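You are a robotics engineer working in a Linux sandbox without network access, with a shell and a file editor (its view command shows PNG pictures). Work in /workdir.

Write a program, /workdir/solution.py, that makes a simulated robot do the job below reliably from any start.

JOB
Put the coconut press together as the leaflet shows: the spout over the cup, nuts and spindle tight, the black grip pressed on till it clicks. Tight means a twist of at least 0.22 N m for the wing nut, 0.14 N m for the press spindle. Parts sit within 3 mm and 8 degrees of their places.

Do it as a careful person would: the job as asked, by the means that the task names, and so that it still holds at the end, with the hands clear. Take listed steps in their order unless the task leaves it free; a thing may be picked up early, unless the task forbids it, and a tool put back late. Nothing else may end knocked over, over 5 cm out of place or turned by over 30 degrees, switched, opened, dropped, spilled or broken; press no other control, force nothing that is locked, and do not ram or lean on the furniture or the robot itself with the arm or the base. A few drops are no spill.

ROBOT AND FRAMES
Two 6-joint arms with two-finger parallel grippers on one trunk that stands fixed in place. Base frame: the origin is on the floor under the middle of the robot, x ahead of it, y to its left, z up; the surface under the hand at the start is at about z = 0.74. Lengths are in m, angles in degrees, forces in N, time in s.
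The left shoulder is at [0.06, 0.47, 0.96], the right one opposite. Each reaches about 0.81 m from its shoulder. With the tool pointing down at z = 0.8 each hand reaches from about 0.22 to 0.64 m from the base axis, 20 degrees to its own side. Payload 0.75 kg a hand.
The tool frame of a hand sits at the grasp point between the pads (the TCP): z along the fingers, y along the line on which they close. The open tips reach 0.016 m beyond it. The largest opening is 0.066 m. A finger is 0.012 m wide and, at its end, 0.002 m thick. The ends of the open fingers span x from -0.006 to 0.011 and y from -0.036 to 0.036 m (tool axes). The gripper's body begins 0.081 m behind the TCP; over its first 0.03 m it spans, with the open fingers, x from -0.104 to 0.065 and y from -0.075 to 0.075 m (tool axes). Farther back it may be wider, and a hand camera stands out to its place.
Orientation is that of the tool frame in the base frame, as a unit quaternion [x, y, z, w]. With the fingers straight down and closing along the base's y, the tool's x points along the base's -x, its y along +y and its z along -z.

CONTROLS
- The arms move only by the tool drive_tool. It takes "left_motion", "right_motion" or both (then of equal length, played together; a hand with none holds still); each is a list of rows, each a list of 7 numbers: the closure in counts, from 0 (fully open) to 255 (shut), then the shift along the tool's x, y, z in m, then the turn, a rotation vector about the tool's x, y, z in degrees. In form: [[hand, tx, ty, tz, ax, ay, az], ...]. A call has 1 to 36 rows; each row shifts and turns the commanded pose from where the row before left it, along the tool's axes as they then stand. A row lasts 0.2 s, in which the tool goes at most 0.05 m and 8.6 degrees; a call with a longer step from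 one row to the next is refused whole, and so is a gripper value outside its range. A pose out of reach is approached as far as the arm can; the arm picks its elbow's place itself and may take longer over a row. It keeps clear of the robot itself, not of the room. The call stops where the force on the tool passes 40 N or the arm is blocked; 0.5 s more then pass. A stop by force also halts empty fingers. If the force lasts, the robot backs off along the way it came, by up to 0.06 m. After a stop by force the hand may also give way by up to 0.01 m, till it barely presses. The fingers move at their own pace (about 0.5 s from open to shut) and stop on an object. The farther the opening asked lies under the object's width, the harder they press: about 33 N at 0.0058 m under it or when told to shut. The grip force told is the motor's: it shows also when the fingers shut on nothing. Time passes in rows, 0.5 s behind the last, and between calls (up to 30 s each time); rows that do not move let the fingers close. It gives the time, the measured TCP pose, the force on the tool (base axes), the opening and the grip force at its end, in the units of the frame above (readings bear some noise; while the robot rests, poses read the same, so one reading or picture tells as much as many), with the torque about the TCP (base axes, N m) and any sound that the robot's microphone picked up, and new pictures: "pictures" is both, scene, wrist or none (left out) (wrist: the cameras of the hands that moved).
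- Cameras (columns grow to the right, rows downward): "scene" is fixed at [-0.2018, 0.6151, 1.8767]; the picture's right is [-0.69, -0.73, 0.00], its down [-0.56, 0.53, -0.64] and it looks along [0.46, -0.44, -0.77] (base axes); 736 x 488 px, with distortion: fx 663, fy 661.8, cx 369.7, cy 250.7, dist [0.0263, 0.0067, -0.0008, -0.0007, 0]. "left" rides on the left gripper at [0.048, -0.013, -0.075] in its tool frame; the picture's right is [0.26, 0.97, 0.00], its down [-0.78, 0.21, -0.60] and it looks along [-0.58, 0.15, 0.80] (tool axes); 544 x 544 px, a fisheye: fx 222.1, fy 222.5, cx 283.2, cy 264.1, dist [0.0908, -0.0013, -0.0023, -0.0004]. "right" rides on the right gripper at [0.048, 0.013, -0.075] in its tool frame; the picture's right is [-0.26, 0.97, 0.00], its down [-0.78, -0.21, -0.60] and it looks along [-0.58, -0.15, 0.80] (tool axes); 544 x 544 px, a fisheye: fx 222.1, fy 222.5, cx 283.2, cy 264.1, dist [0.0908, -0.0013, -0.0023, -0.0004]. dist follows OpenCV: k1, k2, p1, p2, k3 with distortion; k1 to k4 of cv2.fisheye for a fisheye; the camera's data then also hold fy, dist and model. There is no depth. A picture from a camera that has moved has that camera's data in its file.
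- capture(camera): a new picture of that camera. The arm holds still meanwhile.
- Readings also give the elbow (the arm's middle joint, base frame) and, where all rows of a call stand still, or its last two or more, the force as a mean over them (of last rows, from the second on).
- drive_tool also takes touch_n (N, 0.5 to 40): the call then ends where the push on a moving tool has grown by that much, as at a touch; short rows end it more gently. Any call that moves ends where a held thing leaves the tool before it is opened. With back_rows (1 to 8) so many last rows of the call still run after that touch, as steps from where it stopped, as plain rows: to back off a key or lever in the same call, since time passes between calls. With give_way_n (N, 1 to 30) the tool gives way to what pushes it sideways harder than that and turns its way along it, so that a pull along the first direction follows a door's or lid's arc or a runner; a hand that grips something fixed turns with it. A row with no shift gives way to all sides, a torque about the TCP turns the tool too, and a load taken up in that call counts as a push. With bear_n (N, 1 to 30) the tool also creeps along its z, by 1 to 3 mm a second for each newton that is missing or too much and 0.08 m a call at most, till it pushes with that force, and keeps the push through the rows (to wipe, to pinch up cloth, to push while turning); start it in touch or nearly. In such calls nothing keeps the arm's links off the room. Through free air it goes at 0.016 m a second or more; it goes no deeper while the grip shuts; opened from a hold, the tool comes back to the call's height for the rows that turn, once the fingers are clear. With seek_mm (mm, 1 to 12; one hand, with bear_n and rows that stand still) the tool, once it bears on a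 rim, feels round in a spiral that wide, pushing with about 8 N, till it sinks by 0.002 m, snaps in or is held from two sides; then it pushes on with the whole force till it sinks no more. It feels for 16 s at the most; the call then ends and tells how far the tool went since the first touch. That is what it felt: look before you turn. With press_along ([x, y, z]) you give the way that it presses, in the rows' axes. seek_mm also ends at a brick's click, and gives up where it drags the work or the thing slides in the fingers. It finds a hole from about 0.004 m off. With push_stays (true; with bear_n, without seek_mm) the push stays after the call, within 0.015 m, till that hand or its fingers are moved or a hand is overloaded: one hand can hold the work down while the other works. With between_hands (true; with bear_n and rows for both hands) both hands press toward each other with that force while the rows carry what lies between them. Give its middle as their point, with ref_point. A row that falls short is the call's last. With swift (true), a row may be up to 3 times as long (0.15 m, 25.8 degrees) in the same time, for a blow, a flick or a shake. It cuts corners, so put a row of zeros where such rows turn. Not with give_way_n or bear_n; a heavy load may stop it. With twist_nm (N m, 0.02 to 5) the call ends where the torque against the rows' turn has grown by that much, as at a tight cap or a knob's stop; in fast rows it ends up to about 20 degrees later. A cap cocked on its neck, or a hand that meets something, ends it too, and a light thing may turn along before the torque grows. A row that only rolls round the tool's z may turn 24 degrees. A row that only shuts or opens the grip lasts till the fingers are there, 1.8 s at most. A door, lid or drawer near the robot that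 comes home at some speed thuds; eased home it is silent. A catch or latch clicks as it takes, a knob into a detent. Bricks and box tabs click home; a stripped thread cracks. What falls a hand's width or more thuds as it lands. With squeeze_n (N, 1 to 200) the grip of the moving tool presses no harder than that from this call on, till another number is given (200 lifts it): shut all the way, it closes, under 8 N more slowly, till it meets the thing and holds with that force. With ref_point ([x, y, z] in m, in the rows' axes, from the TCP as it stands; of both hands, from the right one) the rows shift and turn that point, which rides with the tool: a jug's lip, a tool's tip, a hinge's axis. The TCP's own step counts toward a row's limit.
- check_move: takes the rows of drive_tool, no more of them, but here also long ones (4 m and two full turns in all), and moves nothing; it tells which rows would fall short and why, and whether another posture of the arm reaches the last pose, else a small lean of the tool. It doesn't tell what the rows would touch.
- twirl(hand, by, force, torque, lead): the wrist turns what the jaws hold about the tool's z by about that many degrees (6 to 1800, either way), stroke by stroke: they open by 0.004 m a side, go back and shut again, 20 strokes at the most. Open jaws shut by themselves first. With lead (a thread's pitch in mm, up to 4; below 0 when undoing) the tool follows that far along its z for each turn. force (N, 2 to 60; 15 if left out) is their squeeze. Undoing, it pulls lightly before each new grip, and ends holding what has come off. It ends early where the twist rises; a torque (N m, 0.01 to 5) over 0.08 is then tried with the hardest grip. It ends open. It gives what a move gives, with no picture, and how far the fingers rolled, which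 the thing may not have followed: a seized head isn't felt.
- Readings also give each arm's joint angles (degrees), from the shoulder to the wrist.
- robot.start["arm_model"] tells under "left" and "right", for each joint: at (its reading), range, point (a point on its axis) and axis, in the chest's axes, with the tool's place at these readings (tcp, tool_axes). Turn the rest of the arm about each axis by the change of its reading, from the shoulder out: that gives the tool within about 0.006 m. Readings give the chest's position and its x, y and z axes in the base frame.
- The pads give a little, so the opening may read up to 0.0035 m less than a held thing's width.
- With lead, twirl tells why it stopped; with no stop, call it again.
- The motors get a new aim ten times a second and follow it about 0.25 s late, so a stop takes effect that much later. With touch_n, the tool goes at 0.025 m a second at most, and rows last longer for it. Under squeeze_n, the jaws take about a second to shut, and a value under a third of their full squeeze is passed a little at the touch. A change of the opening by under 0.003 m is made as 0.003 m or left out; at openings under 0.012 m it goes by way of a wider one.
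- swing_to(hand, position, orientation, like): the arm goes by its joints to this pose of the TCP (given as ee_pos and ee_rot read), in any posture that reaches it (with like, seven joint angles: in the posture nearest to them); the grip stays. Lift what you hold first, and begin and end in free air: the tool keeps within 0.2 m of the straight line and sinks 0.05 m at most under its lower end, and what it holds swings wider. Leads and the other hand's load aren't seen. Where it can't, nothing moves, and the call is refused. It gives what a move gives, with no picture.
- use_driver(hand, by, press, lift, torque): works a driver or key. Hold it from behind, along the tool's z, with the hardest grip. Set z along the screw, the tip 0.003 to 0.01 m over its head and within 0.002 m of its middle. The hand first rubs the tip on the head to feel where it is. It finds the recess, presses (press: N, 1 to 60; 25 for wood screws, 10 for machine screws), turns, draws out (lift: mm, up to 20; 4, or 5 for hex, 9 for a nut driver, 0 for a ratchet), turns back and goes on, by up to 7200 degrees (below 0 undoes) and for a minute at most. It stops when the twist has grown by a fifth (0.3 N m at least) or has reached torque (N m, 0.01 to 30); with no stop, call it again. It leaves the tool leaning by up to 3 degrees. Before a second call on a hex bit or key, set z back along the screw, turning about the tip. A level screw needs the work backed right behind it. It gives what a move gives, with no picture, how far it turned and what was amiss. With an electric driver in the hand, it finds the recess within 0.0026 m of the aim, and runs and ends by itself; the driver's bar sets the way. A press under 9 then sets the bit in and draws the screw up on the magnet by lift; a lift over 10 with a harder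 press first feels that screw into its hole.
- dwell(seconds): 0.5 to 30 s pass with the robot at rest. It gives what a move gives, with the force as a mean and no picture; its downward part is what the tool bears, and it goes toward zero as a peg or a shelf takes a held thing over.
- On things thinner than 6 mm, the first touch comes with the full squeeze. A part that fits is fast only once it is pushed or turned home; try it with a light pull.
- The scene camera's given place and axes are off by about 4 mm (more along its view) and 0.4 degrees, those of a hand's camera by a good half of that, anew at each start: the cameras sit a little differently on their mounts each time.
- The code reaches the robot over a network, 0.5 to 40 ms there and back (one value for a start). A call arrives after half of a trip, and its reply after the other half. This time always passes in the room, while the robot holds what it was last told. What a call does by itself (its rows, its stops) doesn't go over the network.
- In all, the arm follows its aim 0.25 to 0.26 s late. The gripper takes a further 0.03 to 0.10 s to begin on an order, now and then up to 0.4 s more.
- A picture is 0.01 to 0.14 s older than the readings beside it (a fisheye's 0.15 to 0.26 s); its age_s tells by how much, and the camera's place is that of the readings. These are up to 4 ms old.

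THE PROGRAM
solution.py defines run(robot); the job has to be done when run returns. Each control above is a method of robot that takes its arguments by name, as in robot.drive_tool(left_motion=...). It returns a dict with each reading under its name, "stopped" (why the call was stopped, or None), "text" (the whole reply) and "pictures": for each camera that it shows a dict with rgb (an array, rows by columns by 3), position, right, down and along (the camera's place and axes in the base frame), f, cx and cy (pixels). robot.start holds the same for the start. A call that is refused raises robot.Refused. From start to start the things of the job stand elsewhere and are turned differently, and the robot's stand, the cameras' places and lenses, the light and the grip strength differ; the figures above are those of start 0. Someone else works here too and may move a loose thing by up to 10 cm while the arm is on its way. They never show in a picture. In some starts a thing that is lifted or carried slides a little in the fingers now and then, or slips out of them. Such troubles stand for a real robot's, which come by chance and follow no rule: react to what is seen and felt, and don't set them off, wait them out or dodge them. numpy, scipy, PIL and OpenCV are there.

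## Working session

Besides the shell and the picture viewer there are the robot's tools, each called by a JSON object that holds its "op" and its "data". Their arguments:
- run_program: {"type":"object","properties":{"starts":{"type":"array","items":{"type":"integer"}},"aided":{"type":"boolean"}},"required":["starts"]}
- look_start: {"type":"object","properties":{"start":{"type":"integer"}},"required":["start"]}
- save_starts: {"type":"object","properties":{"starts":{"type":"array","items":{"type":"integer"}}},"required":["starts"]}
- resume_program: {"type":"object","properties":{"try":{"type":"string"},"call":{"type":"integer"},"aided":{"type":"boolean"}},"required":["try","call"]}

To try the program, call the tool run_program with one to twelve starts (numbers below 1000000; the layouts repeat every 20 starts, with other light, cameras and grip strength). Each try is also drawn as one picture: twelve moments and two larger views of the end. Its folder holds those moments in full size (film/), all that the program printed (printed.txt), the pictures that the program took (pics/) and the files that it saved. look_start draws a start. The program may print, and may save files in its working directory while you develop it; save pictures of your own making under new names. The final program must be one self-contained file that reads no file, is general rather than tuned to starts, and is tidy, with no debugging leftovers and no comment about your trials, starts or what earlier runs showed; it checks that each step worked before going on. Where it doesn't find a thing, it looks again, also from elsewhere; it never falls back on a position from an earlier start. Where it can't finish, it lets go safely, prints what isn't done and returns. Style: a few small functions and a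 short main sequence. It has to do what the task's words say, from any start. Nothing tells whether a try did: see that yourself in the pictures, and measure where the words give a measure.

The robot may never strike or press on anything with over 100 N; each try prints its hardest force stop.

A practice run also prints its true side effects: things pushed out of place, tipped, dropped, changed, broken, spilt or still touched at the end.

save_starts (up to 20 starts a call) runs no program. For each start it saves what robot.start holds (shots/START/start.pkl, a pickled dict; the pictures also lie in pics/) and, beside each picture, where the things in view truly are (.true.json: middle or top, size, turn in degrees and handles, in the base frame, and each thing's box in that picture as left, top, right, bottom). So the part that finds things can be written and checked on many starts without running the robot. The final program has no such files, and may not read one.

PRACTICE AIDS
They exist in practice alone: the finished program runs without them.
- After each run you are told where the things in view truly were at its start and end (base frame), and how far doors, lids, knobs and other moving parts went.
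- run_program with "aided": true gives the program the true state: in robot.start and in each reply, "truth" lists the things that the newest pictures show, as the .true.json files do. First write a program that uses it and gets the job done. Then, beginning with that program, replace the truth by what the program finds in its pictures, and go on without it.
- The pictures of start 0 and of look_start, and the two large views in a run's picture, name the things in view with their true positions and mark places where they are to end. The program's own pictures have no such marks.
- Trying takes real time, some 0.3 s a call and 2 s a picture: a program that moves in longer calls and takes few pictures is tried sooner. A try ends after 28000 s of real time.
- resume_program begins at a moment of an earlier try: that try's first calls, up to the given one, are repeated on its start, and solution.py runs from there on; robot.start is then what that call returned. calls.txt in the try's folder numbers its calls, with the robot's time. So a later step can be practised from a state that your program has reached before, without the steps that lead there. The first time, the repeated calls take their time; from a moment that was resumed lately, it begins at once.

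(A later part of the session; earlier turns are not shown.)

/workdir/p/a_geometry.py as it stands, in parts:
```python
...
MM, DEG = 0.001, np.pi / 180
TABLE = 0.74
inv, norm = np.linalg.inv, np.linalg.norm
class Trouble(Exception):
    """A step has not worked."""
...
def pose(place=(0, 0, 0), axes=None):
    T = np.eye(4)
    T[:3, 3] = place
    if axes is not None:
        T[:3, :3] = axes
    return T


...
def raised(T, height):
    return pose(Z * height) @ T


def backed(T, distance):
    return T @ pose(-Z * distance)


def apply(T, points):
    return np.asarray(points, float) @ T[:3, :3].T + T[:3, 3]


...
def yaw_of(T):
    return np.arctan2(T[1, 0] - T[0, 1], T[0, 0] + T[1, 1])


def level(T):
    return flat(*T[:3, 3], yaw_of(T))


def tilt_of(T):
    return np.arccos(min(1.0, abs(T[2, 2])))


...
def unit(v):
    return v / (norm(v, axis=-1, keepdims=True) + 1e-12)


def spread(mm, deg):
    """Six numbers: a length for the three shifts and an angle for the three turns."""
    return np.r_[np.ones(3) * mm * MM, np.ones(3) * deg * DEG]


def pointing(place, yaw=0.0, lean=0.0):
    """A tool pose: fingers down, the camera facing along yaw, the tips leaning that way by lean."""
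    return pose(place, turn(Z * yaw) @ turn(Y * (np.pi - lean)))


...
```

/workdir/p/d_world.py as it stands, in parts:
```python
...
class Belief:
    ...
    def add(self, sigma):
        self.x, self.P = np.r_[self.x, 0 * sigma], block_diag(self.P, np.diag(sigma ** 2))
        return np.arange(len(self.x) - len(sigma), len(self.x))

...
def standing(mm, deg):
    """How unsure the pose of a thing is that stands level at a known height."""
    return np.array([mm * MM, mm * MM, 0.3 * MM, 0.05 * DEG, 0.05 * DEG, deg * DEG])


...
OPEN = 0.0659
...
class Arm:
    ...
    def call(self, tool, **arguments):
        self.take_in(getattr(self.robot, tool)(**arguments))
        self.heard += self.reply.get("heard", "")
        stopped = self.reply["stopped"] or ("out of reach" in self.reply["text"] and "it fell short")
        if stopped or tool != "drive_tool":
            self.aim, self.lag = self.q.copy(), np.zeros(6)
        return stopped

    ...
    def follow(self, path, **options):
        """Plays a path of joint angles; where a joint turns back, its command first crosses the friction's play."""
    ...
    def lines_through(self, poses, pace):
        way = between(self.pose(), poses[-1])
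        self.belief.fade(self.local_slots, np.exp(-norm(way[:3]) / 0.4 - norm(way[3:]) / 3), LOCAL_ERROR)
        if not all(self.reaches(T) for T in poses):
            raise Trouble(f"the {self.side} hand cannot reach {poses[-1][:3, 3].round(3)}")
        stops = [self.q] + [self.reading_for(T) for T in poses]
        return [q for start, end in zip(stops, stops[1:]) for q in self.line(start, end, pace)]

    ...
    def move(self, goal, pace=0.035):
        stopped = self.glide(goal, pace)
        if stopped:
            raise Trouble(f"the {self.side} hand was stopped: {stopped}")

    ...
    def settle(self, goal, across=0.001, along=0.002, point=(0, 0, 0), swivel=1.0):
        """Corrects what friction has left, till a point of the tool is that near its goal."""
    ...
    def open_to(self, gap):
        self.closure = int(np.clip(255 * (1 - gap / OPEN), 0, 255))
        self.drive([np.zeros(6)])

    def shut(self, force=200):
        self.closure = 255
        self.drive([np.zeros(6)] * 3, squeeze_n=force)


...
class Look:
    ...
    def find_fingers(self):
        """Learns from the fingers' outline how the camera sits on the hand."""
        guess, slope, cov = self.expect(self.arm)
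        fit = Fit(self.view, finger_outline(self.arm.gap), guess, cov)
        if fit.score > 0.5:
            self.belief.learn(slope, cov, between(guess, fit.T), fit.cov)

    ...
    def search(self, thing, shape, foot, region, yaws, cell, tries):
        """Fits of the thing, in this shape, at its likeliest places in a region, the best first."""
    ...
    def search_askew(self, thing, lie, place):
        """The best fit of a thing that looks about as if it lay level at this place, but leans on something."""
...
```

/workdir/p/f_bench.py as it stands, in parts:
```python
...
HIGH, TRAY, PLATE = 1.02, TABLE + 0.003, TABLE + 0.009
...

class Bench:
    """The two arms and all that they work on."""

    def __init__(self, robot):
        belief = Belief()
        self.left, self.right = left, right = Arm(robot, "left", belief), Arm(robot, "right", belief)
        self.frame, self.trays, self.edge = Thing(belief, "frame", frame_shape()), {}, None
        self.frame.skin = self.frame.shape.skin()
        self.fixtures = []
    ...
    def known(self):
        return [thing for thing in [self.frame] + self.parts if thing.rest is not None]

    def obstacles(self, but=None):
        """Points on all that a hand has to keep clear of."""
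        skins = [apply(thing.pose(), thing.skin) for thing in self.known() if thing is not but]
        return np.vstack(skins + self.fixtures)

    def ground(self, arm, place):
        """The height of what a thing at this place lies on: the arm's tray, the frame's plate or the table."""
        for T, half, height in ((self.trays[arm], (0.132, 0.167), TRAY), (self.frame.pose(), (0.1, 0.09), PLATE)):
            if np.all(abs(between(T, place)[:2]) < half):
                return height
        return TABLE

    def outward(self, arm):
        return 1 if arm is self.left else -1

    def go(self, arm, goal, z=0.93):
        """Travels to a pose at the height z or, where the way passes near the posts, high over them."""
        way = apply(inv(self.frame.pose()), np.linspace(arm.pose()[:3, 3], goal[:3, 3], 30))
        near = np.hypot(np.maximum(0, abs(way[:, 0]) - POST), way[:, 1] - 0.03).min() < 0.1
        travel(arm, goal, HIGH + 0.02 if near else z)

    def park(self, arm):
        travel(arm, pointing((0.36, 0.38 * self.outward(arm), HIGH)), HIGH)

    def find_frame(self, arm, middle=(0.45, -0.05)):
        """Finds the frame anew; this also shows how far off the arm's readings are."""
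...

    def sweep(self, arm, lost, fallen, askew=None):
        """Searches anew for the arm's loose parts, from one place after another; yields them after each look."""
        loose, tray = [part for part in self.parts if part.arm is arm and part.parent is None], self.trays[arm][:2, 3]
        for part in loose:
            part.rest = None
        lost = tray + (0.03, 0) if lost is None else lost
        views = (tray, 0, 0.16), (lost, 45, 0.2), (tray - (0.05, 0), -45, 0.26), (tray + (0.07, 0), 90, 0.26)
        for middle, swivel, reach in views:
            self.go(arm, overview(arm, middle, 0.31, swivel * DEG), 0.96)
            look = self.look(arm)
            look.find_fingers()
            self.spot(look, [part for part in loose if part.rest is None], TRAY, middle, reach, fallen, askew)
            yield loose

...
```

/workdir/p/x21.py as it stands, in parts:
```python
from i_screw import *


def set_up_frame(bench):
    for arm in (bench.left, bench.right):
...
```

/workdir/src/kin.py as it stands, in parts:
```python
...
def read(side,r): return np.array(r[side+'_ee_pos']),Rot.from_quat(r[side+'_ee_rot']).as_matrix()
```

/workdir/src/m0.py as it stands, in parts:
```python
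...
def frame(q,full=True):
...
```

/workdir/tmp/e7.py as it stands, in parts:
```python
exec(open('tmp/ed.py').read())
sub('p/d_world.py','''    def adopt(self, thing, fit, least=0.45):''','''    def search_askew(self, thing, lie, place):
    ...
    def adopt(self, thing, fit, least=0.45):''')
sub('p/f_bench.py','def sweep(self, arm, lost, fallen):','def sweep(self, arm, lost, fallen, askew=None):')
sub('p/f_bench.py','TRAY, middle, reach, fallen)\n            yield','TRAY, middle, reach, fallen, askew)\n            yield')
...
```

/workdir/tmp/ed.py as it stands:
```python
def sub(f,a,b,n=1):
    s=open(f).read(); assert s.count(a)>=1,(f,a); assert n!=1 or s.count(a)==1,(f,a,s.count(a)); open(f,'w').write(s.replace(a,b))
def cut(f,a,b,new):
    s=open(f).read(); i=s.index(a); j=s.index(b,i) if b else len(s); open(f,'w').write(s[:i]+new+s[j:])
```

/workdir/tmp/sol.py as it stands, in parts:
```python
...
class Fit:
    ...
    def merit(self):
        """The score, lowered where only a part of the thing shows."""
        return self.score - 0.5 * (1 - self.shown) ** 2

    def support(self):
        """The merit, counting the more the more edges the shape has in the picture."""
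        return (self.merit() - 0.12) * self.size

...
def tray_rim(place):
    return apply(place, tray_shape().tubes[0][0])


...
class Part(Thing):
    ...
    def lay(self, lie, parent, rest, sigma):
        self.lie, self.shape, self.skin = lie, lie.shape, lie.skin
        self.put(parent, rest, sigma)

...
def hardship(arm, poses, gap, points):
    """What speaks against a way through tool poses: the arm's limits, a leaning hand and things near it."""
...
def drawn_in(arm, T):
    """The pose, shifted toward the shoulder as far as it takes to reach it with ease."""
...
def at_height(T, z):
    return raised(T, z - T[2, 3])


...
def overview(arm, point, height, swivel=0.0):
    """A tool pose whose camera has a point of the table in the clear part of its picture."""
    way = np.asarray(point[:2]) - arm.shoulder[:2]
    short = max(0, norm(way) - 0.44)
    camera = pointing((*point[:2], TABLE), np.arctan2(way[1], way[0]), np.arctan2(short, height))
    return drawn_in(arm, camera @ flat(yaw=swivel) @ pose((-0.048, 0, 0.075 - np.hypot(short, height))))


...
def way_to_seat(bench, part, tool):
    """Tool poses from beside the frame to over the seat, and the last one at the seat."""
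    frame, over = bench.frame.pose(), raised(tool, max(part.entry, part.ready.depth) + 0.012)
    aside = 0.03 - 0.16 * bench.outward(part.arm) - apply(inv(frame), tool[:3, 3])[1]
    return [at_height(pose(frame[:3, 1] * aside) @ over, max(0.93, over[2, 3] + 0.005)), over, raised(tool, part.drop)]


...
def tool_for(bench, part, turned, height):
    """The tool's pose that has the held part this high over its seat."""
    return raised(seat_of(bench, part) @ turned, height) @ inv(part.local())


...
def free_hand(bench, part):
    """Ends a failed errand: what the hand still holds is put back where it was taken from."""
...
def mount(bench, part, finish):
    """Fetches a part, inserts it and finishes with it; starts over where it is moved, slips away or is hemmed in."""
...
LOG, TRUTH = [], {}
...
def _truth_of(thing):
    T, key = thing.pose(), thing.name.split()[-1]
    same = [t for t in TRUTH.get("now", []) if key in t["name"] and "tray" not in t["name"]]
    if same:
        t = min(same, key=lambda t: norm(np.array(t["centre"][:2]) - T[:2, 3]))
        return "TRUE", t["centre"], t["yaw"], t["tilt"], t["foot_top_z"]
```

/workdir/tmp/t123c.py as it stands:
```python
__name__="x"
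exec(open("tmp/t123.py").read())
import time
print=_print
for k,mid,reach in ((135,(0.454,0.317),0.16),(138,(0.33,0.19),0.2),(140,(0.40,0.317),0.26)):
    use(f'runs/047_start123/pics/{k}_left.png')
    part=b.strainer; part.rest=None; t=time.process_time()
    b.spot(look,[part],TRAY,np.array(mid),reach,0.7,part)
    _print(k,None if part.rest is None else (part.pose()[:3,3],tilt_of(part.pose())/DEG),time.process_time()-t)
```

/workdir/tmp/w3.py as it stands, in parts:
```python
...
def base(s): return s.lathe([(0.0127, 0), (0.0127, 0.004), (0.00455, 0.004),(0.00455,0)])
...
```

```bash
cd /workdir; awk '/JUDGE dropped 98/,/JUDGE  holds 136/' runs/049_start91/debug.txt | cut -c1-230; echo ......; awk '/JUDGE dropped 288/,/JUDGE dropped 450/' runs/049_start91/debug.txt | grep -v "spot \(cup\|plunger\|strainer\)" | cut -c1-200 | head -120
```

```text
JUDGE dropped 98 cup ('TRUE', [0.41, 0.364, 0.77], -86.0, 18, [0.742, 0.798])
     spot drip pan 0 1 [519.73 327.75 743.  ] -86 tilt 0  0.67 142.4 True
     spot drip pan 0 1 [519.73 327.75 743.  ] -86 tilt 0  0.67 142.4 True
     spot drip pan 0 1 [519.73 327.75 743.  ] -86 tilt 0  0.67 142.4 True
     spot drip pan 0 1 [519.73 327.75 743.  ] -86 tilt 0  0.67 142.4 True
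     spot drip pan 0 1 [519.73 327.75 743.  ] -86 tilt 0  0.67 142.4 True
     spot drip pan 0 1 [519.73 327.75 743.  ] -86 tilt 0  0.67 142.4 True
     spot basket 0 1 [543.75 204.98 743.  ] 0 tilt 0  0.74 94.0 True
     spot basket 0 1 [504.1  315.67 743.  ] 0 tilt 0  0.40 46.2 True
     spot basket 0 1 [497.19 314.65 743.  ] 0 tilt 0  0.35 39.2 True
     spot basket 1 1 [545.67 196.94 743.  ] 97 tilt 0  0.41 27.3 True
     spot basket 1 1 [546.32 208.74 743.  ] -126 tilt 0  0.40 28.2 True
     spot basket 1 1 [539.57 202.15 743.  ] 89 tilt 0  0.36 22.6 True
     spot basket 1 1 [544.56 207.02 743.  ] 61 tilt 0  0.35 21.9 True
     spot plunger 0 1 [441.42 202.37 743.  ] -0 tilt 0  0.81 53.3 True
     spot plunger 0 1 [571.47 198.99 743.  ] 0 tilt 0  0.42 19.9 True
     spot plunger 0 1 [560.67 199.06 743.  ] -0 tilt 0  0.38 17.2 True
     spot plunger 0 1 [411.06 383.65 743.  ] 0 tilt 0  0.37 20.4 True
     spot strainer 0 1 [340.77 313.17 743.  ] -0 tilt 0  0.80 94.7 True
     spot strainer 0 1 [410.06 371.04 743.  ] -0 tilt 0  0.39 34.6 True
     spot cup 0 1 [346.87 308.32 743.  ] -0 tilt 0  0.81 84.6 True
     spot cup 0 1 [411.21 362.68 743.  ] -0 tilt 0  0.45 37.2 True
     spot cup 0 1 [559.03 215.7  743.  ] -0 tilt 0  0.34 20.0 True
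     spot cup 0 1 [410.25 378.92 743.  ] 0 tilt 0  0.39 37.8 True
     spot cup 0 1 [410.86 373.57 743.  ] -0 tilt 0  0.39 39.4 True
     spot cup 0 1 [411.64 361.46 743.  ] 0 tilt 0  0.35 35.1 True
     spot cup 0 0.75 [410.71 375.05 750.6 ] -2 tilt 20  0.89 124.1 True
     spot cup 0 0.75 [410.9  374.98 750.68] 2 tilt 20  0.89 124.8 True
     spot cup 0 0.75 [410.7  374.76 750.77] -2 tilt 19  0.89 124.8 True
JUDGE  found 105 0 [410.9  374.98 750.68] tilt 20
   grip cost 2.2 lean 10 open 66 [-21.88  24.68 112.38   9.83  48.18  55.64] [-63.92  48.75  51.19  -0.77  70.21  -6.28]
     #111 sees cup True 0.89/1.00 moved [-0.18 -0.37 -0.4 ] own [-0.19 -0.48 -0.25 -1.19  0.13 -0.  ] | err [ 0.7 10.6  8.3] tilt 18.3 true 18
     #113 sees cup False 0.09/1.00 moved [0. 0. 0.] own [-0.19 -0.48 -0.25 -1.19  0.13 -0.  ] | err [12.7 57.6  7.3] tilt 18.3 true 0
JUDGE  again the cup is no longer where it was
     spot drip pan 0 1 [519.55 327.77 743.  ] -86 tilt 0  0.68 146.3 True
     spot drip pan 0 1 [519.55 327.77 743.  ] -86 tilt 0  0.68 146.3 True
     spot drip pan 0 1 [519.55 327.77 743.  ] -86 tilt 0  0.68 146.3 True
     spot drip pan 0 1 [519.55 327.77 743.  ] -86 tilt 0  0.68 146.3 True
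     spot drip pan 0 1 [519.55 327.77 743.  ] -86 tilt 0  0.68 146.3 True
     spot drip pan 0 1 [519.55 327.77 743.  ] -86 tilt 0  0.68 146.3 True
     spot basket 0 1 [543.89 204.93 743.  ] 0 tilt 0  0.74 93.8 True
     spot basket 0 1 [503.46 316.33 743.  ] 0 tilt 0  0.37 42.2 True
     spot basket 0 1 [505.85 315.89 743.  ] 0 tilt 0  0.33 35.6 True
     spot basket 1 1 [543.98 197.72 743.  ] 96 tilt 0  0.44 30.2 True
     spot basket 1 1 [542.99 200.59 743.  ] -94 tilt 0  0.41 28.8 True
     spot basket 1 1 [543.77 204.78 743.  ] -126 tilt 0  0.40 28.1 True
     spot basket 1 1 [544.96 207.61 743.  ] 59 tilt 0  0.37 23.6 True
     spot plunger 0 1 [441.16 202.49 743.  ] -0 tilt 0  0.79 51.7 True
     spot plunger 0 1 [564.18 204.26 743.  ] 0 tilt 0  0.43 20.5 True
     spot plunger 0 1 [560.09 197.68 743.  ] -0 tilt 0  0.38 17.6 True
     spot strainer 0 1 [340.61 313.14 743.  ] -0 tilt 0  0.79 92.9 True
     spot strainer 0 1 [396.59 328.22 743.  ] 0 tilt 0  0.64 69.4 True
     spot cup 0 1 [398.52 322.91 743.  ] 0 tilt 0  0.90 92.1 True
     spot cup 0 1 [346.75 308.57 743.  ] -0 tilt 0  0.82 86.0 True
     spot cup 0 1 [399.64 321.64 743.  ] -0 tilt 0  0.86 114.5 True
     spot cup 0 0.75 [399.73 321.96 743.13] 0 tilt 1  0.87 114.8 True
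JUDGE  found 122 0 [399.64 321.64 743.  ] tilt 0
   grip cost 2.2 lean 10 open 66 [-24.38  19.67 123.32   2.13  27.33 -15.02] [-63.92  48.75  51.18  -0.78  70.22  -6.27]
     #127 sees cup True 0.90/1.00 moved [-0.33 -1.03 -0.06] own [-0.33 -1.03 -0.06 -0.   -0.01 -0.  ] | err [ 1.3  3.6 -0.1] tilt 0.0 true 0
     #129 sees cup True 0.87/1.00 moved [-0.22  0.01 -0.1 ] own [-0.54 -1.02 -0.16  0.   -0.01  0.  ] | err [ 1.1  3.6 -0.2] tilt 0.0 true 0
#134 shut: frame [330.88 -33.91] 164.5 | tcp [400.62 319.01 784.79] gap 48.2 F [-1.3  0.6 -0.2] T [-0.02 -0.03 -0.02] aim-q [-0.    0.37 -0.1   1.59 -0.46 -1.09] miss [ 0.09 -1.22 -0.84] [0.09 0.21 0.18]
     #136 sees cup True 0.70/1.00 moved [-0.14 -1.12  0.2 ] own [ 1.12  0.16  0.2  -0.05  0.07  0.21] | err [1.2 2.8 0.1] tilt 0.1 true 0
JUDGE  holds 136 [-0.07 -0.09  1.03  0.16  0.13  0.4 ]
......
JUDGE dropped 288 drip pan ('TRUE', [0.49, 0.38, 0.767], -87.0, 18, [0.737, 0.796])
     spot drip pan 0 1 [502.99 383.49 743.  ] -91 tilt 0  0.36 68.8 False
     spot drip pan 0 1 [502.99 383.49 743.  ] -91 tilt 0  0.36 68.8 False
     spot drip pan 0 1 [502.99 383.49 743.  ] -91 tilt 0  0.36 68.8 False
     spot drip pan 0 1 [502.99 383.49 743.  ] -91 tilt 0  0.36 68.8 False
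     spot drip pan 0 1 [502.99 383.49 743.  ] -91 tilt 0  0.36 68.8 False
     spot drip pan 0 1 [502.99 383.49 743.  ] -91 tilt 0  0.36 68.8 False
     spot basket 0 1 [493.16 389.07 743.  ] -0 tilt 0  0.36 42.7 False
     spot basket 0 1 [501.81 385.18 743.  ] 0 tilt 0  0.35 39.5 False
     spot basket 1 1 [502.6  394.95 743.  ] 118 tilt 0  0.45 29.0 False
     spot basket 1 1 [490.61 387.73 743.  ] 127 tilt 0  0.40 25.0 True
     spot basket 1 1 [426.77 366.68 743.  ] 94 tilt 0  0.37 28.4 False
     spot basket 1 1 [424.6  372.02 743.  ] -77 tilt 0  0.34 25.1 False
     spot drip pan 0 1 [503.91 382.92 743.  ] -93 tilt 0  0.37 64.3 True
     spot drip pan 0 1 [503.91 382.92 743.  ] -93 tilt 0  0.37 64.3 True
     spot drip pan 0 1 [503.91 382.92 743.  ] -93 tilt 0  0.37 64.3 True
     spot drip pan 0 1 [503.91 382.92 743.  ] -93 tilt 0  0.37 64.3 True
     spot drip pan 0 1 [503.91 382.92 743.  ] -93 tilt 0  0.37 64.3 True
     spot drip pan 0 0.75 [502.32 389.44 754.95] -86 tilt 18  0.67 149.5 True
     spot drip pan 0 0.75 [502.32 389.44 754.95] -86 tilt 18  0.67 149.5 True
     spot drip pan 0 0.75 [502.32 389.44 754.95] -86 tilt 18  0.67 149.5 True
     spot drip pan 0 0.75 [502.32 389.44 754.95] -86 tilt 18  0.67 149.5 True
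     spot drip pan 0 0.75 [502.32 389.44 754.95] -86 tilt 18  0.67 149.5 True
     spot drip pan 0 0.75 [503.58 389.57 753.84] -87 tilt 17  0.64 138.8 True
     spot drip pan 0 1 [506.34 385.39 743.  ] -87 tilt 0  0.36 80.9 False
     spot drip pan 0 1 [506.34 385.39 743.  ] -87 tilt 0  0.36 80.9 False
     spot drip pan 0 1 [506.02 385.39 743.  ] -87 tilt 0  0.36 80.8 False
     spot drip pan 0 1 [506.31 385.34 743.  ] -87 tilt 0  0.35 77.7 False
     spot drip pan 0 0.75 [503.72 389.33 753.01] -86 tilt 17  0.69 193.3 False
     spot drip pan 0 0.75 [503.72 389.33 753.01] -86 tilt 17  0.69 193.3 False
     spot drip pan 0 0.75 [503.72 389.33 753.02] -86 tilt 17  0.69 192.6 False
     spot drip pan 0 0.75 [503.72 389.33 753.01] -86 tilt 17  0.69 192.9 False
     spot drip pan 0 0.75 [503.55 389.34 753.16] -86 tilt 18  0.69 192.2 False
     spot drip pan 0 0.75 [503.72 389.35 753.04] -86 tilt 18  0.69 192.9 False
     spot drip pan 0 1 [502.82 383.37 743.  ] -89 tilt 0  0.36 66.8 False
     spot drip pan 0 1 [502.82 383.37 743.  ] -89 tilt 0  0.36 66.8 False
     spot drip pan 0 1 [502.82 383.37 743.  ] -89 tilt 0  0.36 66.8 False
     spot drip pan 0 1 [502.82 383.37 743.  ] -89 tilt 0  0.36 66.8 False
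     spot drip pan 0 1 [502.82 383.37 743.  ] -89 tilt 0  0.36 66.8 False
     spot drip pan 0 1 [502.82 383.37 743.  ] -89 tilt 0  0.36 66.8 False
     spot drip pan 0 0.75 [503.26 389.93 753.93] -86 tilt 17  0.57 137.1 False
     spot drip pan 0 0.75 [503.26 389.93 753.93] -86 tilt 17  0.57 137.1 False
     spot drip pan 0 0.75 [503.26 389.93 753.93] -86 tilt 17  0.57 137.1 False
     spot drip pan 0 0.75 [503.26 389.93 753.93] -86 tilt 17  0.57 137.1 False
     spot drip pan 0 0.75 [503.26 389.93 753.93] -86 tilt 17  0.57 137.1 False
     spot drip pan 0 0.75 [503.26 389.93 753.93] -86 tilt 17  0.57 137.1 False
     spot basket 0 1 [493.45 389.48 743.  ] -0 tilt 0  0.36 42.9 False
     spot basket 0 1 [502.04 387.15 743.  ] 0 tilt 0  0.35 39.6 False
     spot basket 1 1 [427.09 366.73 743.  ] -86 tilt 0  0.39 30.5 False
     spot basket 1 1 [427.1  366.73 743.  ] 94 tilt 0  0.39 30.4 False
     spot basket 1 1 [502.73 397.53 743.  ] 132 tilt 0  0.38 21.9 False
     spot basket 1 1 [500.72 395.79 743.  ] -48 tilt 0  0.37 21.3 False
     spot basket 0 1 [543.76 202.53 743.  ] 0 tilt 0  0.41 39.7 True
     spot basket 1 1 [375.5 105.1 743. ] -85 tilt 0  0.44 28.7 True
     spot basket 1 1 [375.45 104.97 743.  ] 94 tilt 0  0.44 28.7 True
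     spot basket 1 1 [401.09 106.04 743.  ] -85 tilt 0  0.43 26.3 True
     spot basket 1 1 [357.12 102.5  743.  ] -87 tilt 0  0.40 29.2 True
     spot basket 1 1 [334.79 326.83 743.  ] 95 tilt 0  0.36 25.5 True
     spot basket 1 1 [334.82 326.85 743.  ] -85 tilt 0  0.36 25.3 True
     spot drip pan 0 0.75 [504.12 389.52 753.92] -86 tilt 17  0.66 182.8 True
     spot drip pan 0 0.75 [504.12 389.52 753.92] -86 tilt 17  0.66 182.8 True
     spot drip pan 0 0.75 [504.12 389.52 753.92] -86 tilt 17  0.66 182.8 True
     spot drip pan 0 0.75 [504.12 389.52 753.92] -86 tilt 17  0.66 182.8 True
     spot drip pan 0 0.75 [503.87 390.12 755.16] -86 tilt 19  0.65 183.2 True
     spot drip pan 0 1 [505.9  385.34 743.  ] -87 tilt 0  0.36 80.9 False
     spot drip pan 0 0.75 [503.59 389.27 753.  ] -87 tilt 18  0.68 192.7 False
     spot drip pan 0 0.75 [503.93 389.31 752.78] -87 tilt 18  0.68 192.5 False
     spot drip pan 0 0.75 [503.61 389.26 752.97] -87 tilt 18  0.69 193.6 False
     spot drip pan 0 0.75 [503.61 389.26 752.97] -87 tilt 18  0.69 193.6 False
     spot drip pan 0 0.75 [501.59 389.52 753.08] -85 tilt 14  0.43 106.7 False
JUDGE  FAILED drip pan the drip pan is not to be seen
PART basket
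   grip cost 0.5 lean 0 open 26 [-32.73  50.47  56.7   -1.06  73.03  -5.51] [-64.42  47.12  47.94  -1.08  85.09  83.37]
     #318 sees basket True 0.73/0.51 moved [ 0.65  1.96 -0.02] own [ 0.65  1.96 -0.02  0.   -0.   -0.  ] | err [ 2.4  5.5 -0. ] tilt 0.0 true 0
     #320 sees basket True 0.70/0.54 moved [0.19 0.07 0.06] own [ 0.84  2.03  0.03  0.01 -0.    0.  ] | err [2.6 5.6 0. ] tilt 0.0 true 0
#330 shut: frame [331.56 -34.34] 164.3 | tcp [530.3  172.63 814.86] gap 1.6 F [-0.8 -0.3 -0.1] T [-0.14 -0.02 -0.04] aim-q [-0.23 -0.71  1.14  0.55 -0.72 -0.04] miss [ 0.5  -0.27 -0.56] [-0.13 -0.26  
     #332 sees basket True 0.56/0.52 moved [0.2  0.41 0.07] own [-0.45 -0.03  0.07 -0.27  0.55 -0.22] | err [2.3 6.2 0.6] tilt 0.7 true 0
JUDGE dropped 342 basket ('TRUE', [0.414, 0.151, 0.788], -83.0, 22, [0.742, 0.835])
     spot basket 0 1 [414.15 160.28 743.  ] -0 tilt 0  0.43 55.0 True
     spot basket 1 1 [343.66 199.25 743.  ] -176 tilt 0  0.34 25.5 True
     spot basket 1 1 [343.65 199.11 743.  ] 4 tilt 0  0.34 25.3 True
     spot basket 1 1 [417.47 160.5  743.  ] -71 tilt 0  0.33 22.1 True
     spot basket 0 0.75 [416.84 143.31 754.58] 0 tilt 21  0.57 89.0 False
     spot basket 0 0.75 [416.84 142.72 755.42] 0 tilt 21  0.58 90.4 False
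     spot basket 0 0.75 [421.1  146.3  750.07] 1 tilt 18  0.45 63.6 False
     spot basket 1 0.75 [443.76 143.97 763.19] -139 tilt 35  0.36 28.1 False
     spot basket 1 0.75 [418.79 127.41 752.71] 103 tilt 29  0.39 29.7 False
     spot basket 1 0.75 [404.43 154.4  744.13] 57 tilt 16  0.36 26.2 False
     spot basket 1 0.75 [420.61 149.32 746.5 ] -78 tilt 10  0.40 30.3 False
     spot basket 1 0.75 [415.31 153.28 752.98] 91 tilt 2  0.38 28.3 False
     spot basket 1 0.75 [430.81 130.27 754.21] -70 tilt 24  0.37 25.9 False
     spot basket 0 1 [419.01 164.87 743.  ] -0 tilt 0  0.33 38.1 True
     spot basket 1 1 [346.53 171.89 743.  ] 95 tilt 0  0.41 26.6 True
     spot basket 1 1 [345.75 181.42 743.  ] -87 tilt 0  0.41 26.9 True
     spot basket 1 1 [345.74 181.42 743.  ] 93 tilt 0  0.41 26.9 True
     spot basket 1 1 [346.53 171.92 743.  ] -85 tilt 0  0.40 26.2 True
     spot basket 1 1 [305.19 185.94 743.  ] -176 tilt 0  0.40 39.5 False
     spot basket 1 1 [305.19 186.06 743.  ] 4 tilt 0  0.40 38.9 False
     spot basket 1 1 [297.58 167.82 743.  ] 94 tilt 0  0.34 41.9 False
     spot basket 1 0.75 [292.79 174.09 750.55] -178 tilt 20  0.43 43.8 False
     spot basket 1 0.75 [291.46 184.17 749.26] 7 tilt 22  0.43 43.4 False
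     spot basket 1 0.75 [313.09 168.43 751.14] 94 tilt 15  0.50 69.4 False
     spot basket 1 0.75 [312.08 180.44 751.63] -85 tilt 17  0.53 75.2 False
     spot basket 1 0.75 [291.03 190.02 748.6 ] 6 tilt 22  0.40 39.4 False
     spot basket 1 0.75 [291.   189.42 748.58] -174 tilt 22  0.40 39.8 False
     spot basket 0 1 [417.34 159.82 743.  ] -0 tilt 0  0.35 42.2 True
     spot basket 1 1 [418.61 158.12 743.  ] 107 tilt 0  0.38 22.6 True
     spot basket 1 1 [418.5  158.17 743.  ] -73 tilt 0  0.38 22.1 True
     spot basket 1 1 [419.87 161.08 743.  ] -41 tilt 0  0.34 23.3 True
     spot basket 1 1 [427.24 160.41 743.  ] -8 tilt 0  0.34 23.3 True
     spot basket 1 1 [350.6  334.47 743.  ] 94 tilt 0  0.40 32.5 True
     spot basket 1 1 [350.57 334.53 743.  ] -86 tilt 0  0.40 32.4 True
     spot basket 1 1 [350.04 343.85 743.  ] -86 tilt 0  0.38 31.0 True
     spot basket 1 1 [350.06 343.85 743.  ] 94 tilt 0  0.38 30.4 True
     spot basket 1 1 [248.41 255.68 743.  ] -176 tilt 0  0.36 18.5 True
     spot basket 1 1 [248.38 258.2  743.  ] 4 tilt 0  0.35 17.5 True
     spot basket 0 1 [414.04 160.65 743.  ] -0 tilt 0  0.43 55.2 True
     spot basket 0 0.75 [415.96 143.57 755.75] 0 tilt 21  0.68 99.0 True
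     spot basket 0 0.75 [490.01 392.62 766.25] 0 tilt 37  0.38 46.3 True
     spot basket 0 0.75 [507.47 367.36 754.87] 0 tilt 19  0.37 41.4 True
```

```bash
cd /workdir; cat > tmp/e8.py <<'EOF'
exec(open('tmp/ed.py').read())
cut('p/f_bench.py','    def sweep(self',None,'''    def sweep(self, arm, lost=None, askew=False):
        """Searches anew for the arm's loose parts, from one place after another; yields them after each look."""
        loose, tray = [part for part in self.parts if part.arm is arm and part.parent is None], self.trays[arm][:2, 3]
        for part in loose:
            part.rest = None
        near = lost.last_place if lost and lost.last_place is not None else tray + (0.03, 0)
        views = (tray, 0, 0.16), (near, 45, 0.2), (tray - (0.05, 0), -45, 0.26), (tray + (0.07, 0), 90, 0.26)
        for middle, swivel, reach in views:
            self.go(arm, overview(arm, middle, 0.31, swivel * DEG), 0.96)
            look = self.look(arm)
            look.find_fingers()
            region = square(middle, reach)
            self.assign({part: self.sightings(look, part, TRAY, region, 0.7, askew) if lost and part.name == lost.name
                         else self.sightings(look, part, TRAY, region) for part in loose if part.rest is None})
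            yield loose

    def survey(self, arm):
        """Finds the parts that lie ready on the arm's tray, and with them the pegs that they stand on."""
        for loose in self.sweep(arm):
            found = [part for part in loose if part.rest is not None]
            if len(found) == len(loose):
                break
        self.fixtures += [apply(at_height(part.pose(), TRAY), part.peg) for part in found]

    def seek(self, part):
        """Finds a part that has been moved or has fallen: lying level or, failing that, askew."""
        for askew in (False, True):
            if any(part.rest is not None and self.inspect(part) for _ in self.sweep(part.arm, part, askew)):
                return
        raise Trouble(f"the {part.name} is not to be seen")

    def inspect(self, part):
        """Sees from near by how a part lies; if it is tipped, the view is on one of its ends."""
        arm, place, points = part.arm, level(part.pose()), self.obstacles()
        views = [place @ pointing(Z * 0.02, yaw * DEG, 35 * DEG) @ pose((-0.048, 0, 0.075 - distance))
                 for distance in (0.2, 0.26) for yaw in (90, -90)]
        free = [T for T in views if hardship(arm, [at_height(T, 0.96), T], arm.gap, points) < 20]
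        self.go(arm, (free + [overview(arm, place[:2, 3], 0.31)])[0], 0.96)
        part.rest, ground = None, self.ground(arm, place)
        self.assign({part: self.sightings(self.look(arm), part, ground, square(place[:2, 3], 0.05), 1, True)})
        return part.rest is not None

    def is_free(self, place):
        taken = np.vstack([apply(thing.pose(), thing.skin) for thing in self.known()])
        return norm(taken[:, :2] - place[:2, 3], axis=1).min() > 0.009

    def sightings(self, look, part, ground, region, fallen=0.0, askew=False):
        """The worth, lie, pose and its doubt of all that may be the part; fallen is what a lie after a fall counts."""
        step = 3 * DEG if part.radius > 0.08 else 10 * DEG
        for lie in part.lies if fallen else [part.ready]:
            yaws, worth = np.arange(0, lie.period or step, step), 1 if lie is part.ready else fallen
            lying = look.search(part, lie.shape, ground + lie.foot, region, yaws, 0.0015, 6)
            leaning = [look.search_askew(part, lie, fit.place) for fit in lying if askew]
            for fits, share, doubt in ((lying, 1, standing(6, 6)), (leaning, 0.75, spread(4, 6))):
                for fit in fits:
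                    if fit.merit() > 0.36: print("     spot", part.name, part.lies.index(lie), share, fit.place[:3, 3] * 1e3, "%.0f tilt %.0f  %.2f %.1f" % (yaw_of(fit.place) / DEG, tilt_of(fit.place) / DEG, fit.merit(), fit.support()), self.is_free(fit.place))  # debug
                    if fit.merit() > 0.4 and self.is_free(fit.place):
                        yield fit.support() * worth * share, lie, fit.place, doubt

    def assign(self, sightings):
        """Shares the sites at which parts seem to show out among these parts, as some look alike."""
        parts, sites, best = list(sightings), [], {}
        for row, part in enumerate(parts):
            for sighting in sorted(sightings[part], key=lambda seen: -seen[0]):
                sites.append(sighting[2][:2, 3])
                best.setdefault((row, np.argmax(norm(sites - sites[-1], axis=1) < 0.02)), sighting)
        worth = np.zeros((len(parts), len(sites)))
        for index, sighting in best.items():
            worth[index] = sighting[0]
        for index in zip(*linear_sum_assignment(worth, maximize=True)):
            if index in best and self.is_free(best[index][2]):
                parts[index[0]].lay(best[index][1], None, *best[index][2:])
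''')
sub('p/f_bench.py','''class Bench:''','''def square(middle, reach):
    """The region round a place that a picture from over it covers well."""
    return [(middle[0] - reach, middle[0] + reach), (middle[1] + 0.03 - reach, middle[1] - 0.03 + reach)]


class Bench:''')
EOF
python3 tmp/e8.py
python3 - <<'EOF'
s='''from i_screw import *


'''+open('/workdir/tmp/setup_part.txt').read()+'''

_bring, _dropped, MODE = bring, set(), {}


class Done(Exception):
    pass


def drop_on_rim(bench, part, rng):
    arm = part.arm
    rim = tray_rim(bench.trays[arm])
    others = np.vstack([apply(p.pose(), p.skin) for p in bench.known() if p is not part])
    room = KDTree(others[:, :2]).query(rim[:, :2])[0]
    inner = (rim[:, 1] - bench.trays[arm][1, 3]) * bench.outward(arm) < 0
    ok = rim[(room > min(min(part.radius, 0.055) + 0.035, room.max() - 0.01)) & (rim[:, 0] < 0.54) & (rim[:, 0] > 0.3) & inner]
    if not len(ok):
        ok = rim[[np.argmax(room * (rim[:, 0] < 0.54))]]
    spot = ok[rng.integers(len(ok))]
    inward = unit((bench.trays[arm][:3, 3] - spot) * [1, 1, 0])
    spot = spot + inward * rng.uniform(-0.3, 0.6) * min(part.radius, 0.04) * (0.5 if part.radius < 0.026 else 1)
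    goal = pose(np.r_[spot[:2], TABLE + rng.uniform(0.025, 0.05)] - part.pose()[:3, 3]) @ arm.pose()
    bench.go(arm, raised(goal, 0.03))
    arm.settle(raised(goal, 0.03))
    arm.move(goal, 0.01)
    arm.open_to(min(OPEN, part.width + 0.008))
    arm.drive([np.zeros(6)] * 5)
    arm.open_to(OPEN)
    arm.move(backed(arm.pose(), 0.04))


def drop_in_carry(bench, part, turned, rng):
    arm = part.arm
    beside = way_to_seat(bench, part, tool_for(bench, part, turned, 0))[0]
    arm.move(drawn_in(arm, at_height(arm.pose(), beside[2, 3])))
    path = arm.lines_through([beside], 0.035)
    k = int(len(path) * rng.uniform(0.15, 0.8))
    opened = int(np.clip(255 * (1 - (part.width + 0.006) / OPEN), 0, 255))
    def drive(steps, pictures="none", **options):
        rows = [[255 if i < k else opened, *map(float, step)] for i, step in enumerate(steps)]
        return arm.call("drive_tool", **{arm.side + "_motion": rows}, pictures=pictures, **options)
    arm.drive = drive
    arm.follow(path)
    del arm.drive
    arm.open_to(OPEN)
    arm.drive([np.zeros(6)] * 10)


def bring(bench, part, turned):
    if id(part) not in _dropped:
        _dropped.add(id(part))
        rng = np.random.default_rng(SPY.n)
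        if MODE["rim"]:
            drop_on_rim(bench, part, rng)
        else:
            drop_in_carry(bench, part, turned, rng)
        part.arm.shut()
        TRUTH["now"] = SPY.capture(camera="scene").get("truth")
        print("JUDGE dropped", SPY.n, part.name, _truth_of(part))
        raise Trouble("dropped")
    print("JUDGE  holds", SPY.n)
    if part.arm is bench.right:
        raise Done()
    _bring(bench, part, turned)


def run(robot):
    bench = Bench(robot)
    set_up_frame(bench)
    MODE["rim"] = RIM
    orders = {bench.left: [bench.cup, bench.strainer, bench.pan, bench.basket, bench.plunger],
              bench.right: [bench.star, bench.bar, bench.nuts[0], bench.nuts[1], bench.spacers[0], bench.spacers[1], bench.washers[0], bench.spindle]}
    for arm, parts in orders.items():
        bench.park(bench.right if arm is bench.left else bench.left)
        bench.find_frame(arm, bench.frame.pose()[:2, 3])
        bench.survey(arm)
        for part in parts:
            if part in (bench.nuts[1], bench.spacers[1]):
                continue
            if part.base.parent is not bench.frame and part.base is not bench.frame:
                part.base, part.place = bench.frame, np.array([0, 0.03, 0.08 if arm is bench.left else 0.19])
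            try:
                mount(bench, part, let_go)
                print("JUDGE  mounted")
            except Done:
                dump = pointing((0.2 + 0.03 * len(_dropped), -0.55 if False else -0.5, 0.8))
                free_hand(bench, part)
            except Trouble as trouble:
                print("JUDGE  FAILED", part.name, trouble)
                arm.open_to(OPEN)
                arm.move(drawn_in(arm, raised(arm.pose(), 0.05)))
                part.parent = part.rest = None
        bench.park(arm)


RIM = True
'''
s=s.replace('                dump = pointing((0.2 + 0.03 * len(_dropped), -0.55 if False else -0.5, 0.8))\n','')
open('/workdir/p/x21.py','w').write(s)
EOF
sed -i 's/b.spot(look,\[part\],TRAY,np.array(mid),reach,0.7,part)/b.assign({part:b.sightings(look,part,TRAY,square(mid,reach),0.7,True)})/' tmp/t123c.py; python3 tmp/t123c.py; cat tmp/sv1.py; python3 build.py p/x21.py debug
```

```text
     spot strainer 0 0.75 [566.23 200.99 753.28] 1 tilt 32  0.38 19.5 False
135 None 5.646436801999999
     spot strainer 0 0.75 [317.42  11.53 754.89] 2 tilt 46  0.39 30.1 False
138 None 7.605312363
     spot strainer 0 1 [580.76 200.6  743.  ] -0 tilt 0  0.43 29.6 True
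     spot strainer 0 0.75 [579.4  204.05 747.52] 0 tilt 17  0.47 36.7 True
     spot strainer 0 0.75 [332.5  202.76 752.96] -1 tilt 32  0.41 40.4 True
     spot strainer 0 0.75 [332.19 202.11 749.39] -0 tilt 31  0.39 37.5 True
140 (array([0.33, 0.2 , 0.75]), np.float64(32.38504482763029)) 7.941648866000001
from off import *
import off,time
for run,side,n,c in pickle.load(open('tmp/surveys.pkl','rb')):
    off._cache[run]=c; b,look=at(run,n); arm=look.arm; look.find_fingers(); t0=time.time()
    line='%s %s %d:'%(run[4:],side[0],n); parts=[p for p in b.parts if p.arm is arm]
    b.spot(look,parts,TRAY,b.trays[arm][:2,3],0.16,FALLEN); used=[]
    for part in parts:
        if part.rest is None: line+=' %s MISSING'%part.name; continue
        T=part.pose(); key=part.name.split()[-1]
        t=min([t for t in TRUTH['now'] if key in t['name'] and 'tray' not in t['name']],key=lambda t:norm(np.array(t['centre'][:2])-T[:2,3]))
        d=norm(np.array(t['centre'][:2])-T[:2,3])*1e3; dy=wrapped(yaw_of(T)-t['yaw']*DEG,part.period or 1e-9)/DEG
        if d>30 or abs(dy)>4 or t in used or part.lie is not part.ready: line+=' %s %.0f/%.0f lie %d'%(key[:3],d,dy,part.lies.index(part.lie))
        used.append(t)
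    print(line,'%.0fs'%(time.time()-t0),end=' ; ',flush=True); off._OUT.clear()
2095 lines
```

```bash
cd /workdir; cat > tmp/e9.py <<'EOF'
exec(open('tmp/ed.py').read())
sub('p/f_bench.py','self.inspect(part) for _ in','self.inspect(part, askew) for _ in')
sub('p/f_bench.py','def inspect(self, part):','def inspect(self, part, askew):')
sub('p/f_bench.py','square(place[:2, 3], 0.05), 1, True)','square(place[:2, 3], 0.05), 1, askew)')
cut('p/f_bench.py','    def sightings(self','    def assign(self','''    def sightings(self, look, part, ground, region, fallen=0.0, askew=False):
        """The worth, lie and pose of all that may be the part; fallen is what a lie other than the ready one counts."""
        step = 3 * DEG if part.radius > 0.08 else 10 * DEG
        for lie in part.lies if fallen else [part.ready]:
            yaws = np.arange(0, lie.period or step, step)
            for fit in look.search(part, lie.shape, ground + lie.foot, region, yaws, 0.0015, 10 if askew else 6):
                if askew:
                    fit = look.search_askew(part, lie, fit.place)
                if fit.merit() > 0.35: print("     spot", part.name, part.lies.index(lie), askew, fit.place[:3, 3] * 1e3, "%.0f tilt %.0f  %.2f %.1f" % (yaw_of(fit.place) / DEG, tilt_of(fit.place) / DEG, fit.merit(), fit.support()), self.is_free(fit.place))  # debug
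                if fit.merit() > (0.35 if askew else 0.4) and self.is_free(fit.place):
                    yield fit.support() * (1 if lie is part.ready else fallen), lie, fit.place

''')
sub('p/f_bench.py','''                parts[index[0]].lay(best[index][1], None, *best[index][2:])
''','''                _, lie, place = best[index]
                parts[index[0]].lay(lie, None, place, spread(4, 6) if tilt_of(place) > DEG else standing(6, 6))
''')
EOF
python3 tmp/e9.py; python3 tmp/t123c.py; python3 build.py p/x21.py debug
```

```text
     spot strainer 0 True [566.23 200.99 753.28] 1 tilt 32  0.38 19.5 False
     spot strainer 0 True [336.17 205.1  755.83] 0 tilt 25  0.36 32.0 True
135 (array([0.34, 0.21, 0.76]), np.float64(25.241929491969117)) 9.172800961
     spot strainer 0 True [317.42  11.53 754.89] 2 tilt 46  0.39 30.1 False
     spot strainer 0 True [332.47 207.63 750.91] -2 tilt 20  0.36 31.2 True
138 (array([0.33, 0.21, 0.75]), np.float64(20.090469448243663)) 11.947295523999998
     spot strainer 0 True [579.4  204.05 747.52] 0 tilt 17  0.47 36.7 True
     spot strainer 0 True [332.5  202.76 752.96] -1 tilt 32  0.41 40.4 True
     spot strainer 0 True [332.19 202.11 749.39] -0 tilt 31  0.39 37.5 True
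140 (array([0.33, 0.2 , 0.75]), np.float64(32.38504482763029)) 10.977331845000002
2095 lines
```

{"op": "run_program", "data": {"starts": [87,92], "aided": true}}

```text
start 87: the program ran to its end; ended at 1237 s after 592 calls; force stops 0; side effects: none; picture: runs/050_start87/film.png
truly, at the start (base frame, m): press frame middle [0.459, -0.091, 0.842], turned -6.0 degrees; milk cup middle [0.319, 0.206, 0.764], turned -94.0 degrees; milk strainer middle [0.336, 0.32, 0.755], turned -94.0 degrees; drip pan middle [0.503, 0.312, 0.757], turned -94.0 degrees; press basket middle [0.523, 0.186, 0.778], turned -94.0 degrees; plunger middle [0.421, 0.196, 0.762], turned -94.0 degrees; post spacer middle [0.489, -0.299, 0.763], turned -85.0 degrees; post spacer middle [0.494, -0.354, 0.763], turned -85.0 degrees; cross bar middle [0.572, -0.377, 0.75], turned -85.0 degrees; thick washer middle [0.42, -0.305, 0.757], turned -85.0 degrees; thick washer middle [0.424, -0.36, 0.757], turned -85.0 degrees; wing nut middle [0.345, -0.317, 0.754], turned -85.0 degrees; wing nut middle [0.352, -0.388, 0.754], turned -85.0 degrees; press spindle middle [0.502, -0.444, 0.776], turned -85.0 degrees; star grip middle [0.408, -0.462, 0.757], turned -85.0 degrees; fittings tray middle [0.462, -0.387, 0.755], turned -85.0 degrees
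truly, at the end (base frame, m): press frame middle [0.359, -0.025, 0.842], turned 154.0 degrees; milk cup middle [0.382, 0.022, 0.773], turned -166.0 degrees; milk strainer middle [0.382, 0.022, 0.792], turned -85.0 degrees; drip pan middle [0.282, 0.419, 0.764], turned -98.0 degrees; press basket middle [0.346, -0.05, 0.848], turned -179.0 degrees; plunger middle [0.346, -0.049, 0.88], turned 91.0 degrees; post spacer middle [0.489, -0.299, 0.763], turned -85.0 degrees; post spacer middle [0.494, -0.354, 0.763], turned -85.0 degrees; cross bar middle [0.572, -0.377, 0.75], turned -85.0 degrees; thick washer middle [0.42, -0.305, 0.757], turned -85.0 degrees; thick washer middle [0.424, -0.36, 0.757], turned -85.0 degrees; wing nut middle [0.345, -0.316, 0.754], turned -85.0 degrees; wing nut middle [0.352, -0.388, 0.754], turned -85.0 degrees; press spindle middle [0.502, -0.444, 0.776], turned -85.0 degrees; star grip middle [0.298, -0.535, 0.761], turned -73.0 degrees; basket tray middle [0.427, 0.264, 0.748], turned -93.0 degrees
JUDGE dropped 155 cup ('TRUE', [0.302, 0.174, 0.764], -95.0, 0, [0.743, 0.785])
Starting over: dropped
JUDGE  holds 181
JUDGE  mounted
JUDGE dropped 220 strainer ('TRUE', [0.33, 0.169, 0.755], -93.0, 0, [0.743, 0.767])
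Starting over: dropped
JUDGE  holds 247
JUDGE  mounted
JUDGE dropped 290 drip pan ('TRUE', [0.283, 0.417, 0.764], -98.0, 21, [0.726, 0.802])
Starting over: dropped
JUDGE  FAILED drip pan the drip pan is not to be seen
JUDGE dropped 342 basket ('TRUE', [0.518, 0.163, 0.785], -92.0, 14, [0.742, 0.828])
Starting over: dropped
JUDGE  holds 390
JUDGE  mounted
Starting over: the left hand cannot reach [0.52 0.14 0.84]
JUDGE  holds 486
JUDGE  mounted
JUDGE dropped 545 star grip ('TRUE', [0.298, -0.535, 0.761], -73.0, 58, [0.723, 0.798])
Starting over: dropped
Starting over: the right hand was stopped: it fell short
*arguments))
                 ~~~~~~~~~~~~~~~~~~~~~~~~~^^^^^^^^^^^^^
  File "solution.py", line 1971, in call
    r = getattr(self._r, name)(**kw)
           ~~~~~~~~~~~~^^
Refused: row 15 steps farther than a row can; nothing moved

calls 591 cpu 181

start 92: the program ran to its end; ended at 4530 s after 2002 calls; force stops 6, the hardest at 60 N; side effects: none; picture: runs/050_start92/film.png
truly, at the start (base frame, m): press frame middle [0.436, -0.092, 0.842], turned 14.0 degrees; milk cup middle [0.34, 0.172, 0.764], turned -85.0 degrees; milk strainer middle [0.34, 0.288, 0.755], turned -85.0 degrees; drip pan middle [0.507, 0.303, 0.757], turned -85.0 degrees; press basket middle [0.545, 0.182, 0.778], turned -85.0 degrees; plunger middle [0.443, 0.178, 0.762], turned -85.0 degrees; post spacer middle [0.502, -0.312, 0.763], turned -90.0 degrees; post spacer middle [0.502, -0.367, 0.763], turned -90.0 degrees; cross bar middle [0.577, -0.397, 0.75], turned -90.0 degrees; thick washer middle [0.432, -0.313, 0.757], turned -90.0 degrees; thick washer middle [0.432, -0.368, 0.757], turned -90.0 degrees; wing nut middle [0.357, -0.318, 0.754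], turned -90.0 degrees; wing nut middle [0.357, -0.39, 0.754], turned -90.0 degrees; press spindle middle [0.503, -0.457, 0.776], turned -90.0 degrees; star grip middle [0.408, -0.468, 0.757], turned -90.0 degrees; basket tray middle [0.439, 0.246, 0.748], turned -85.0 degrees
truly, at the end (base frame, m): press frame middle [0.327, -0.064, 0.842], turned 169.0 degrees; milk cup middle [0.337, -0.012, 0.773], turned -156.0 degrees; milk strainer middle [0.337, -0.012, 0.792], turned -125.0 degrees; drip pan middle [0.323, -0.08, 0.819], turned 168.0 degrees; press basket middle [0.539, 0.095, 0.775], turned -80.0 degrees; plunger middle [0.514, 0.175, 0.77], turned -73.0 degrees; post spacer middle [0.329, -0.368, 0.753], turned -86.0 degrees; post spacer middle [0.492, -0.376, 0.763], turned -89.0 degrees; cross bar middle [0.321, -0.552, 0.762], turned -91.0 degrees; thick washer middle [0.528, -0.272, 0.759], turned -88.0 degrees; thick washer middle [0.423, -0.377, 0.757], turned -88.0 degrees; wing nut middle [0.328, -0.26, 0.755], turned -89.0 degrees; wing nut middle [0.348, -0.401, 0.754], turned -88.0 degrees; press spindle middle [0.47, -0.274, 0.787], turned -87.0 degrees; star grip middle [0.383, -0.517, 0.761], turned -47.0 degrees; fittings tray middle [0.458, -0.406, 0.755], turned -88.0 degrees
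its place
JUDGE  holds 875
Starting over: the plunger does not go into its place
JUDGE  holds 1011
Starting over: the plunger does not go into its place
JUDGE  holds 1145
Starting over: the left hand cannot reach [ 0.32 -0.08  0.88]
JUDGE  holds 1252
Starting over: the plunger does not go into its place
JUDGE  holds 1381
Starting over: the plunger does not go into its place
JUDGE  FAILED plunger the plunger could not be put in its place
JUDGE dropped 1520 star grip ('TRUE', [0.332, -0.507, 0.761], -73.0, 47, [0.726, 0.796])
Starting over: dropped
JUDGE  holds 1571
JUDGE dropped 1610 cross bar ('TRUE', [0.328, -0.527, 0.764], -84.0, 0, [0.757, 0.771])
Starting over: dropped
Starting over: the right hand was stopped: stopped in row 4 (right hand): the force on the tool passed its limit at 58 N (the readings are from after the stop); the commanded pose is now the measured one
Starting over: the right hand was stopped: stopped in row 4 (right hand): the force on the tool passed its limit at 46 N (the readings are from after the stop); the commanded pose is now the measured one
Starting over: the right hand was stopped: stopped in row 4 (right hand): the force on the tool passed its limit at 47 N (the readings are from after the stop); the commanded pose is now the measured one
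Starting over: the right hand was stopped: stopped in row 3 (right hand): the force on the tool passed its limit at 45 N (the readings are from after the stop); the commanded pose is now the measured one
Starting over: the right hand was stopped: stopped in row 4 (right hand): the force on the tool passed its limit at 60 N (the readings are from after the stop); the commanded pose is now the measured one
Starting over: the right hand was stopped: stopped in row 5 (right hand): the force on the tool passed its limit at 56 N (the readings are from after the stop); the commanded pose is now the measured one
JUDGE  FAILED cross bar the cross bar could not be put in its place
JUDGE dropped 1757 wing nut ('TRUE', [0.328, -0.26, 0.755], -89.0, 43, [0.733, 0.776])
Starting over: dropped
JUDGE  holds 1782
JUDGE dropped 1819 spacer ('TRUE', [0.329, -0.368, 0.753], -86.0, 90, [0.741, 0.764])
Starting over: dropped
JUDGE  holds 1844
JUDGE dropped 1878 washer ('TRUE', [0.527, -0.274, 0.759], -89.0, 0, [0.757, 0.761])
Starting over: dropped
JUDGE  holds 1904
JUDGE dropped 1940 spindle ('TRUE', [0.47, -0.275, 0.787], -88.0, 0, [0.757, 0.817])
Starting over: dropped
JUDGE  holds 1991
calls 2002 cpu 816
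```

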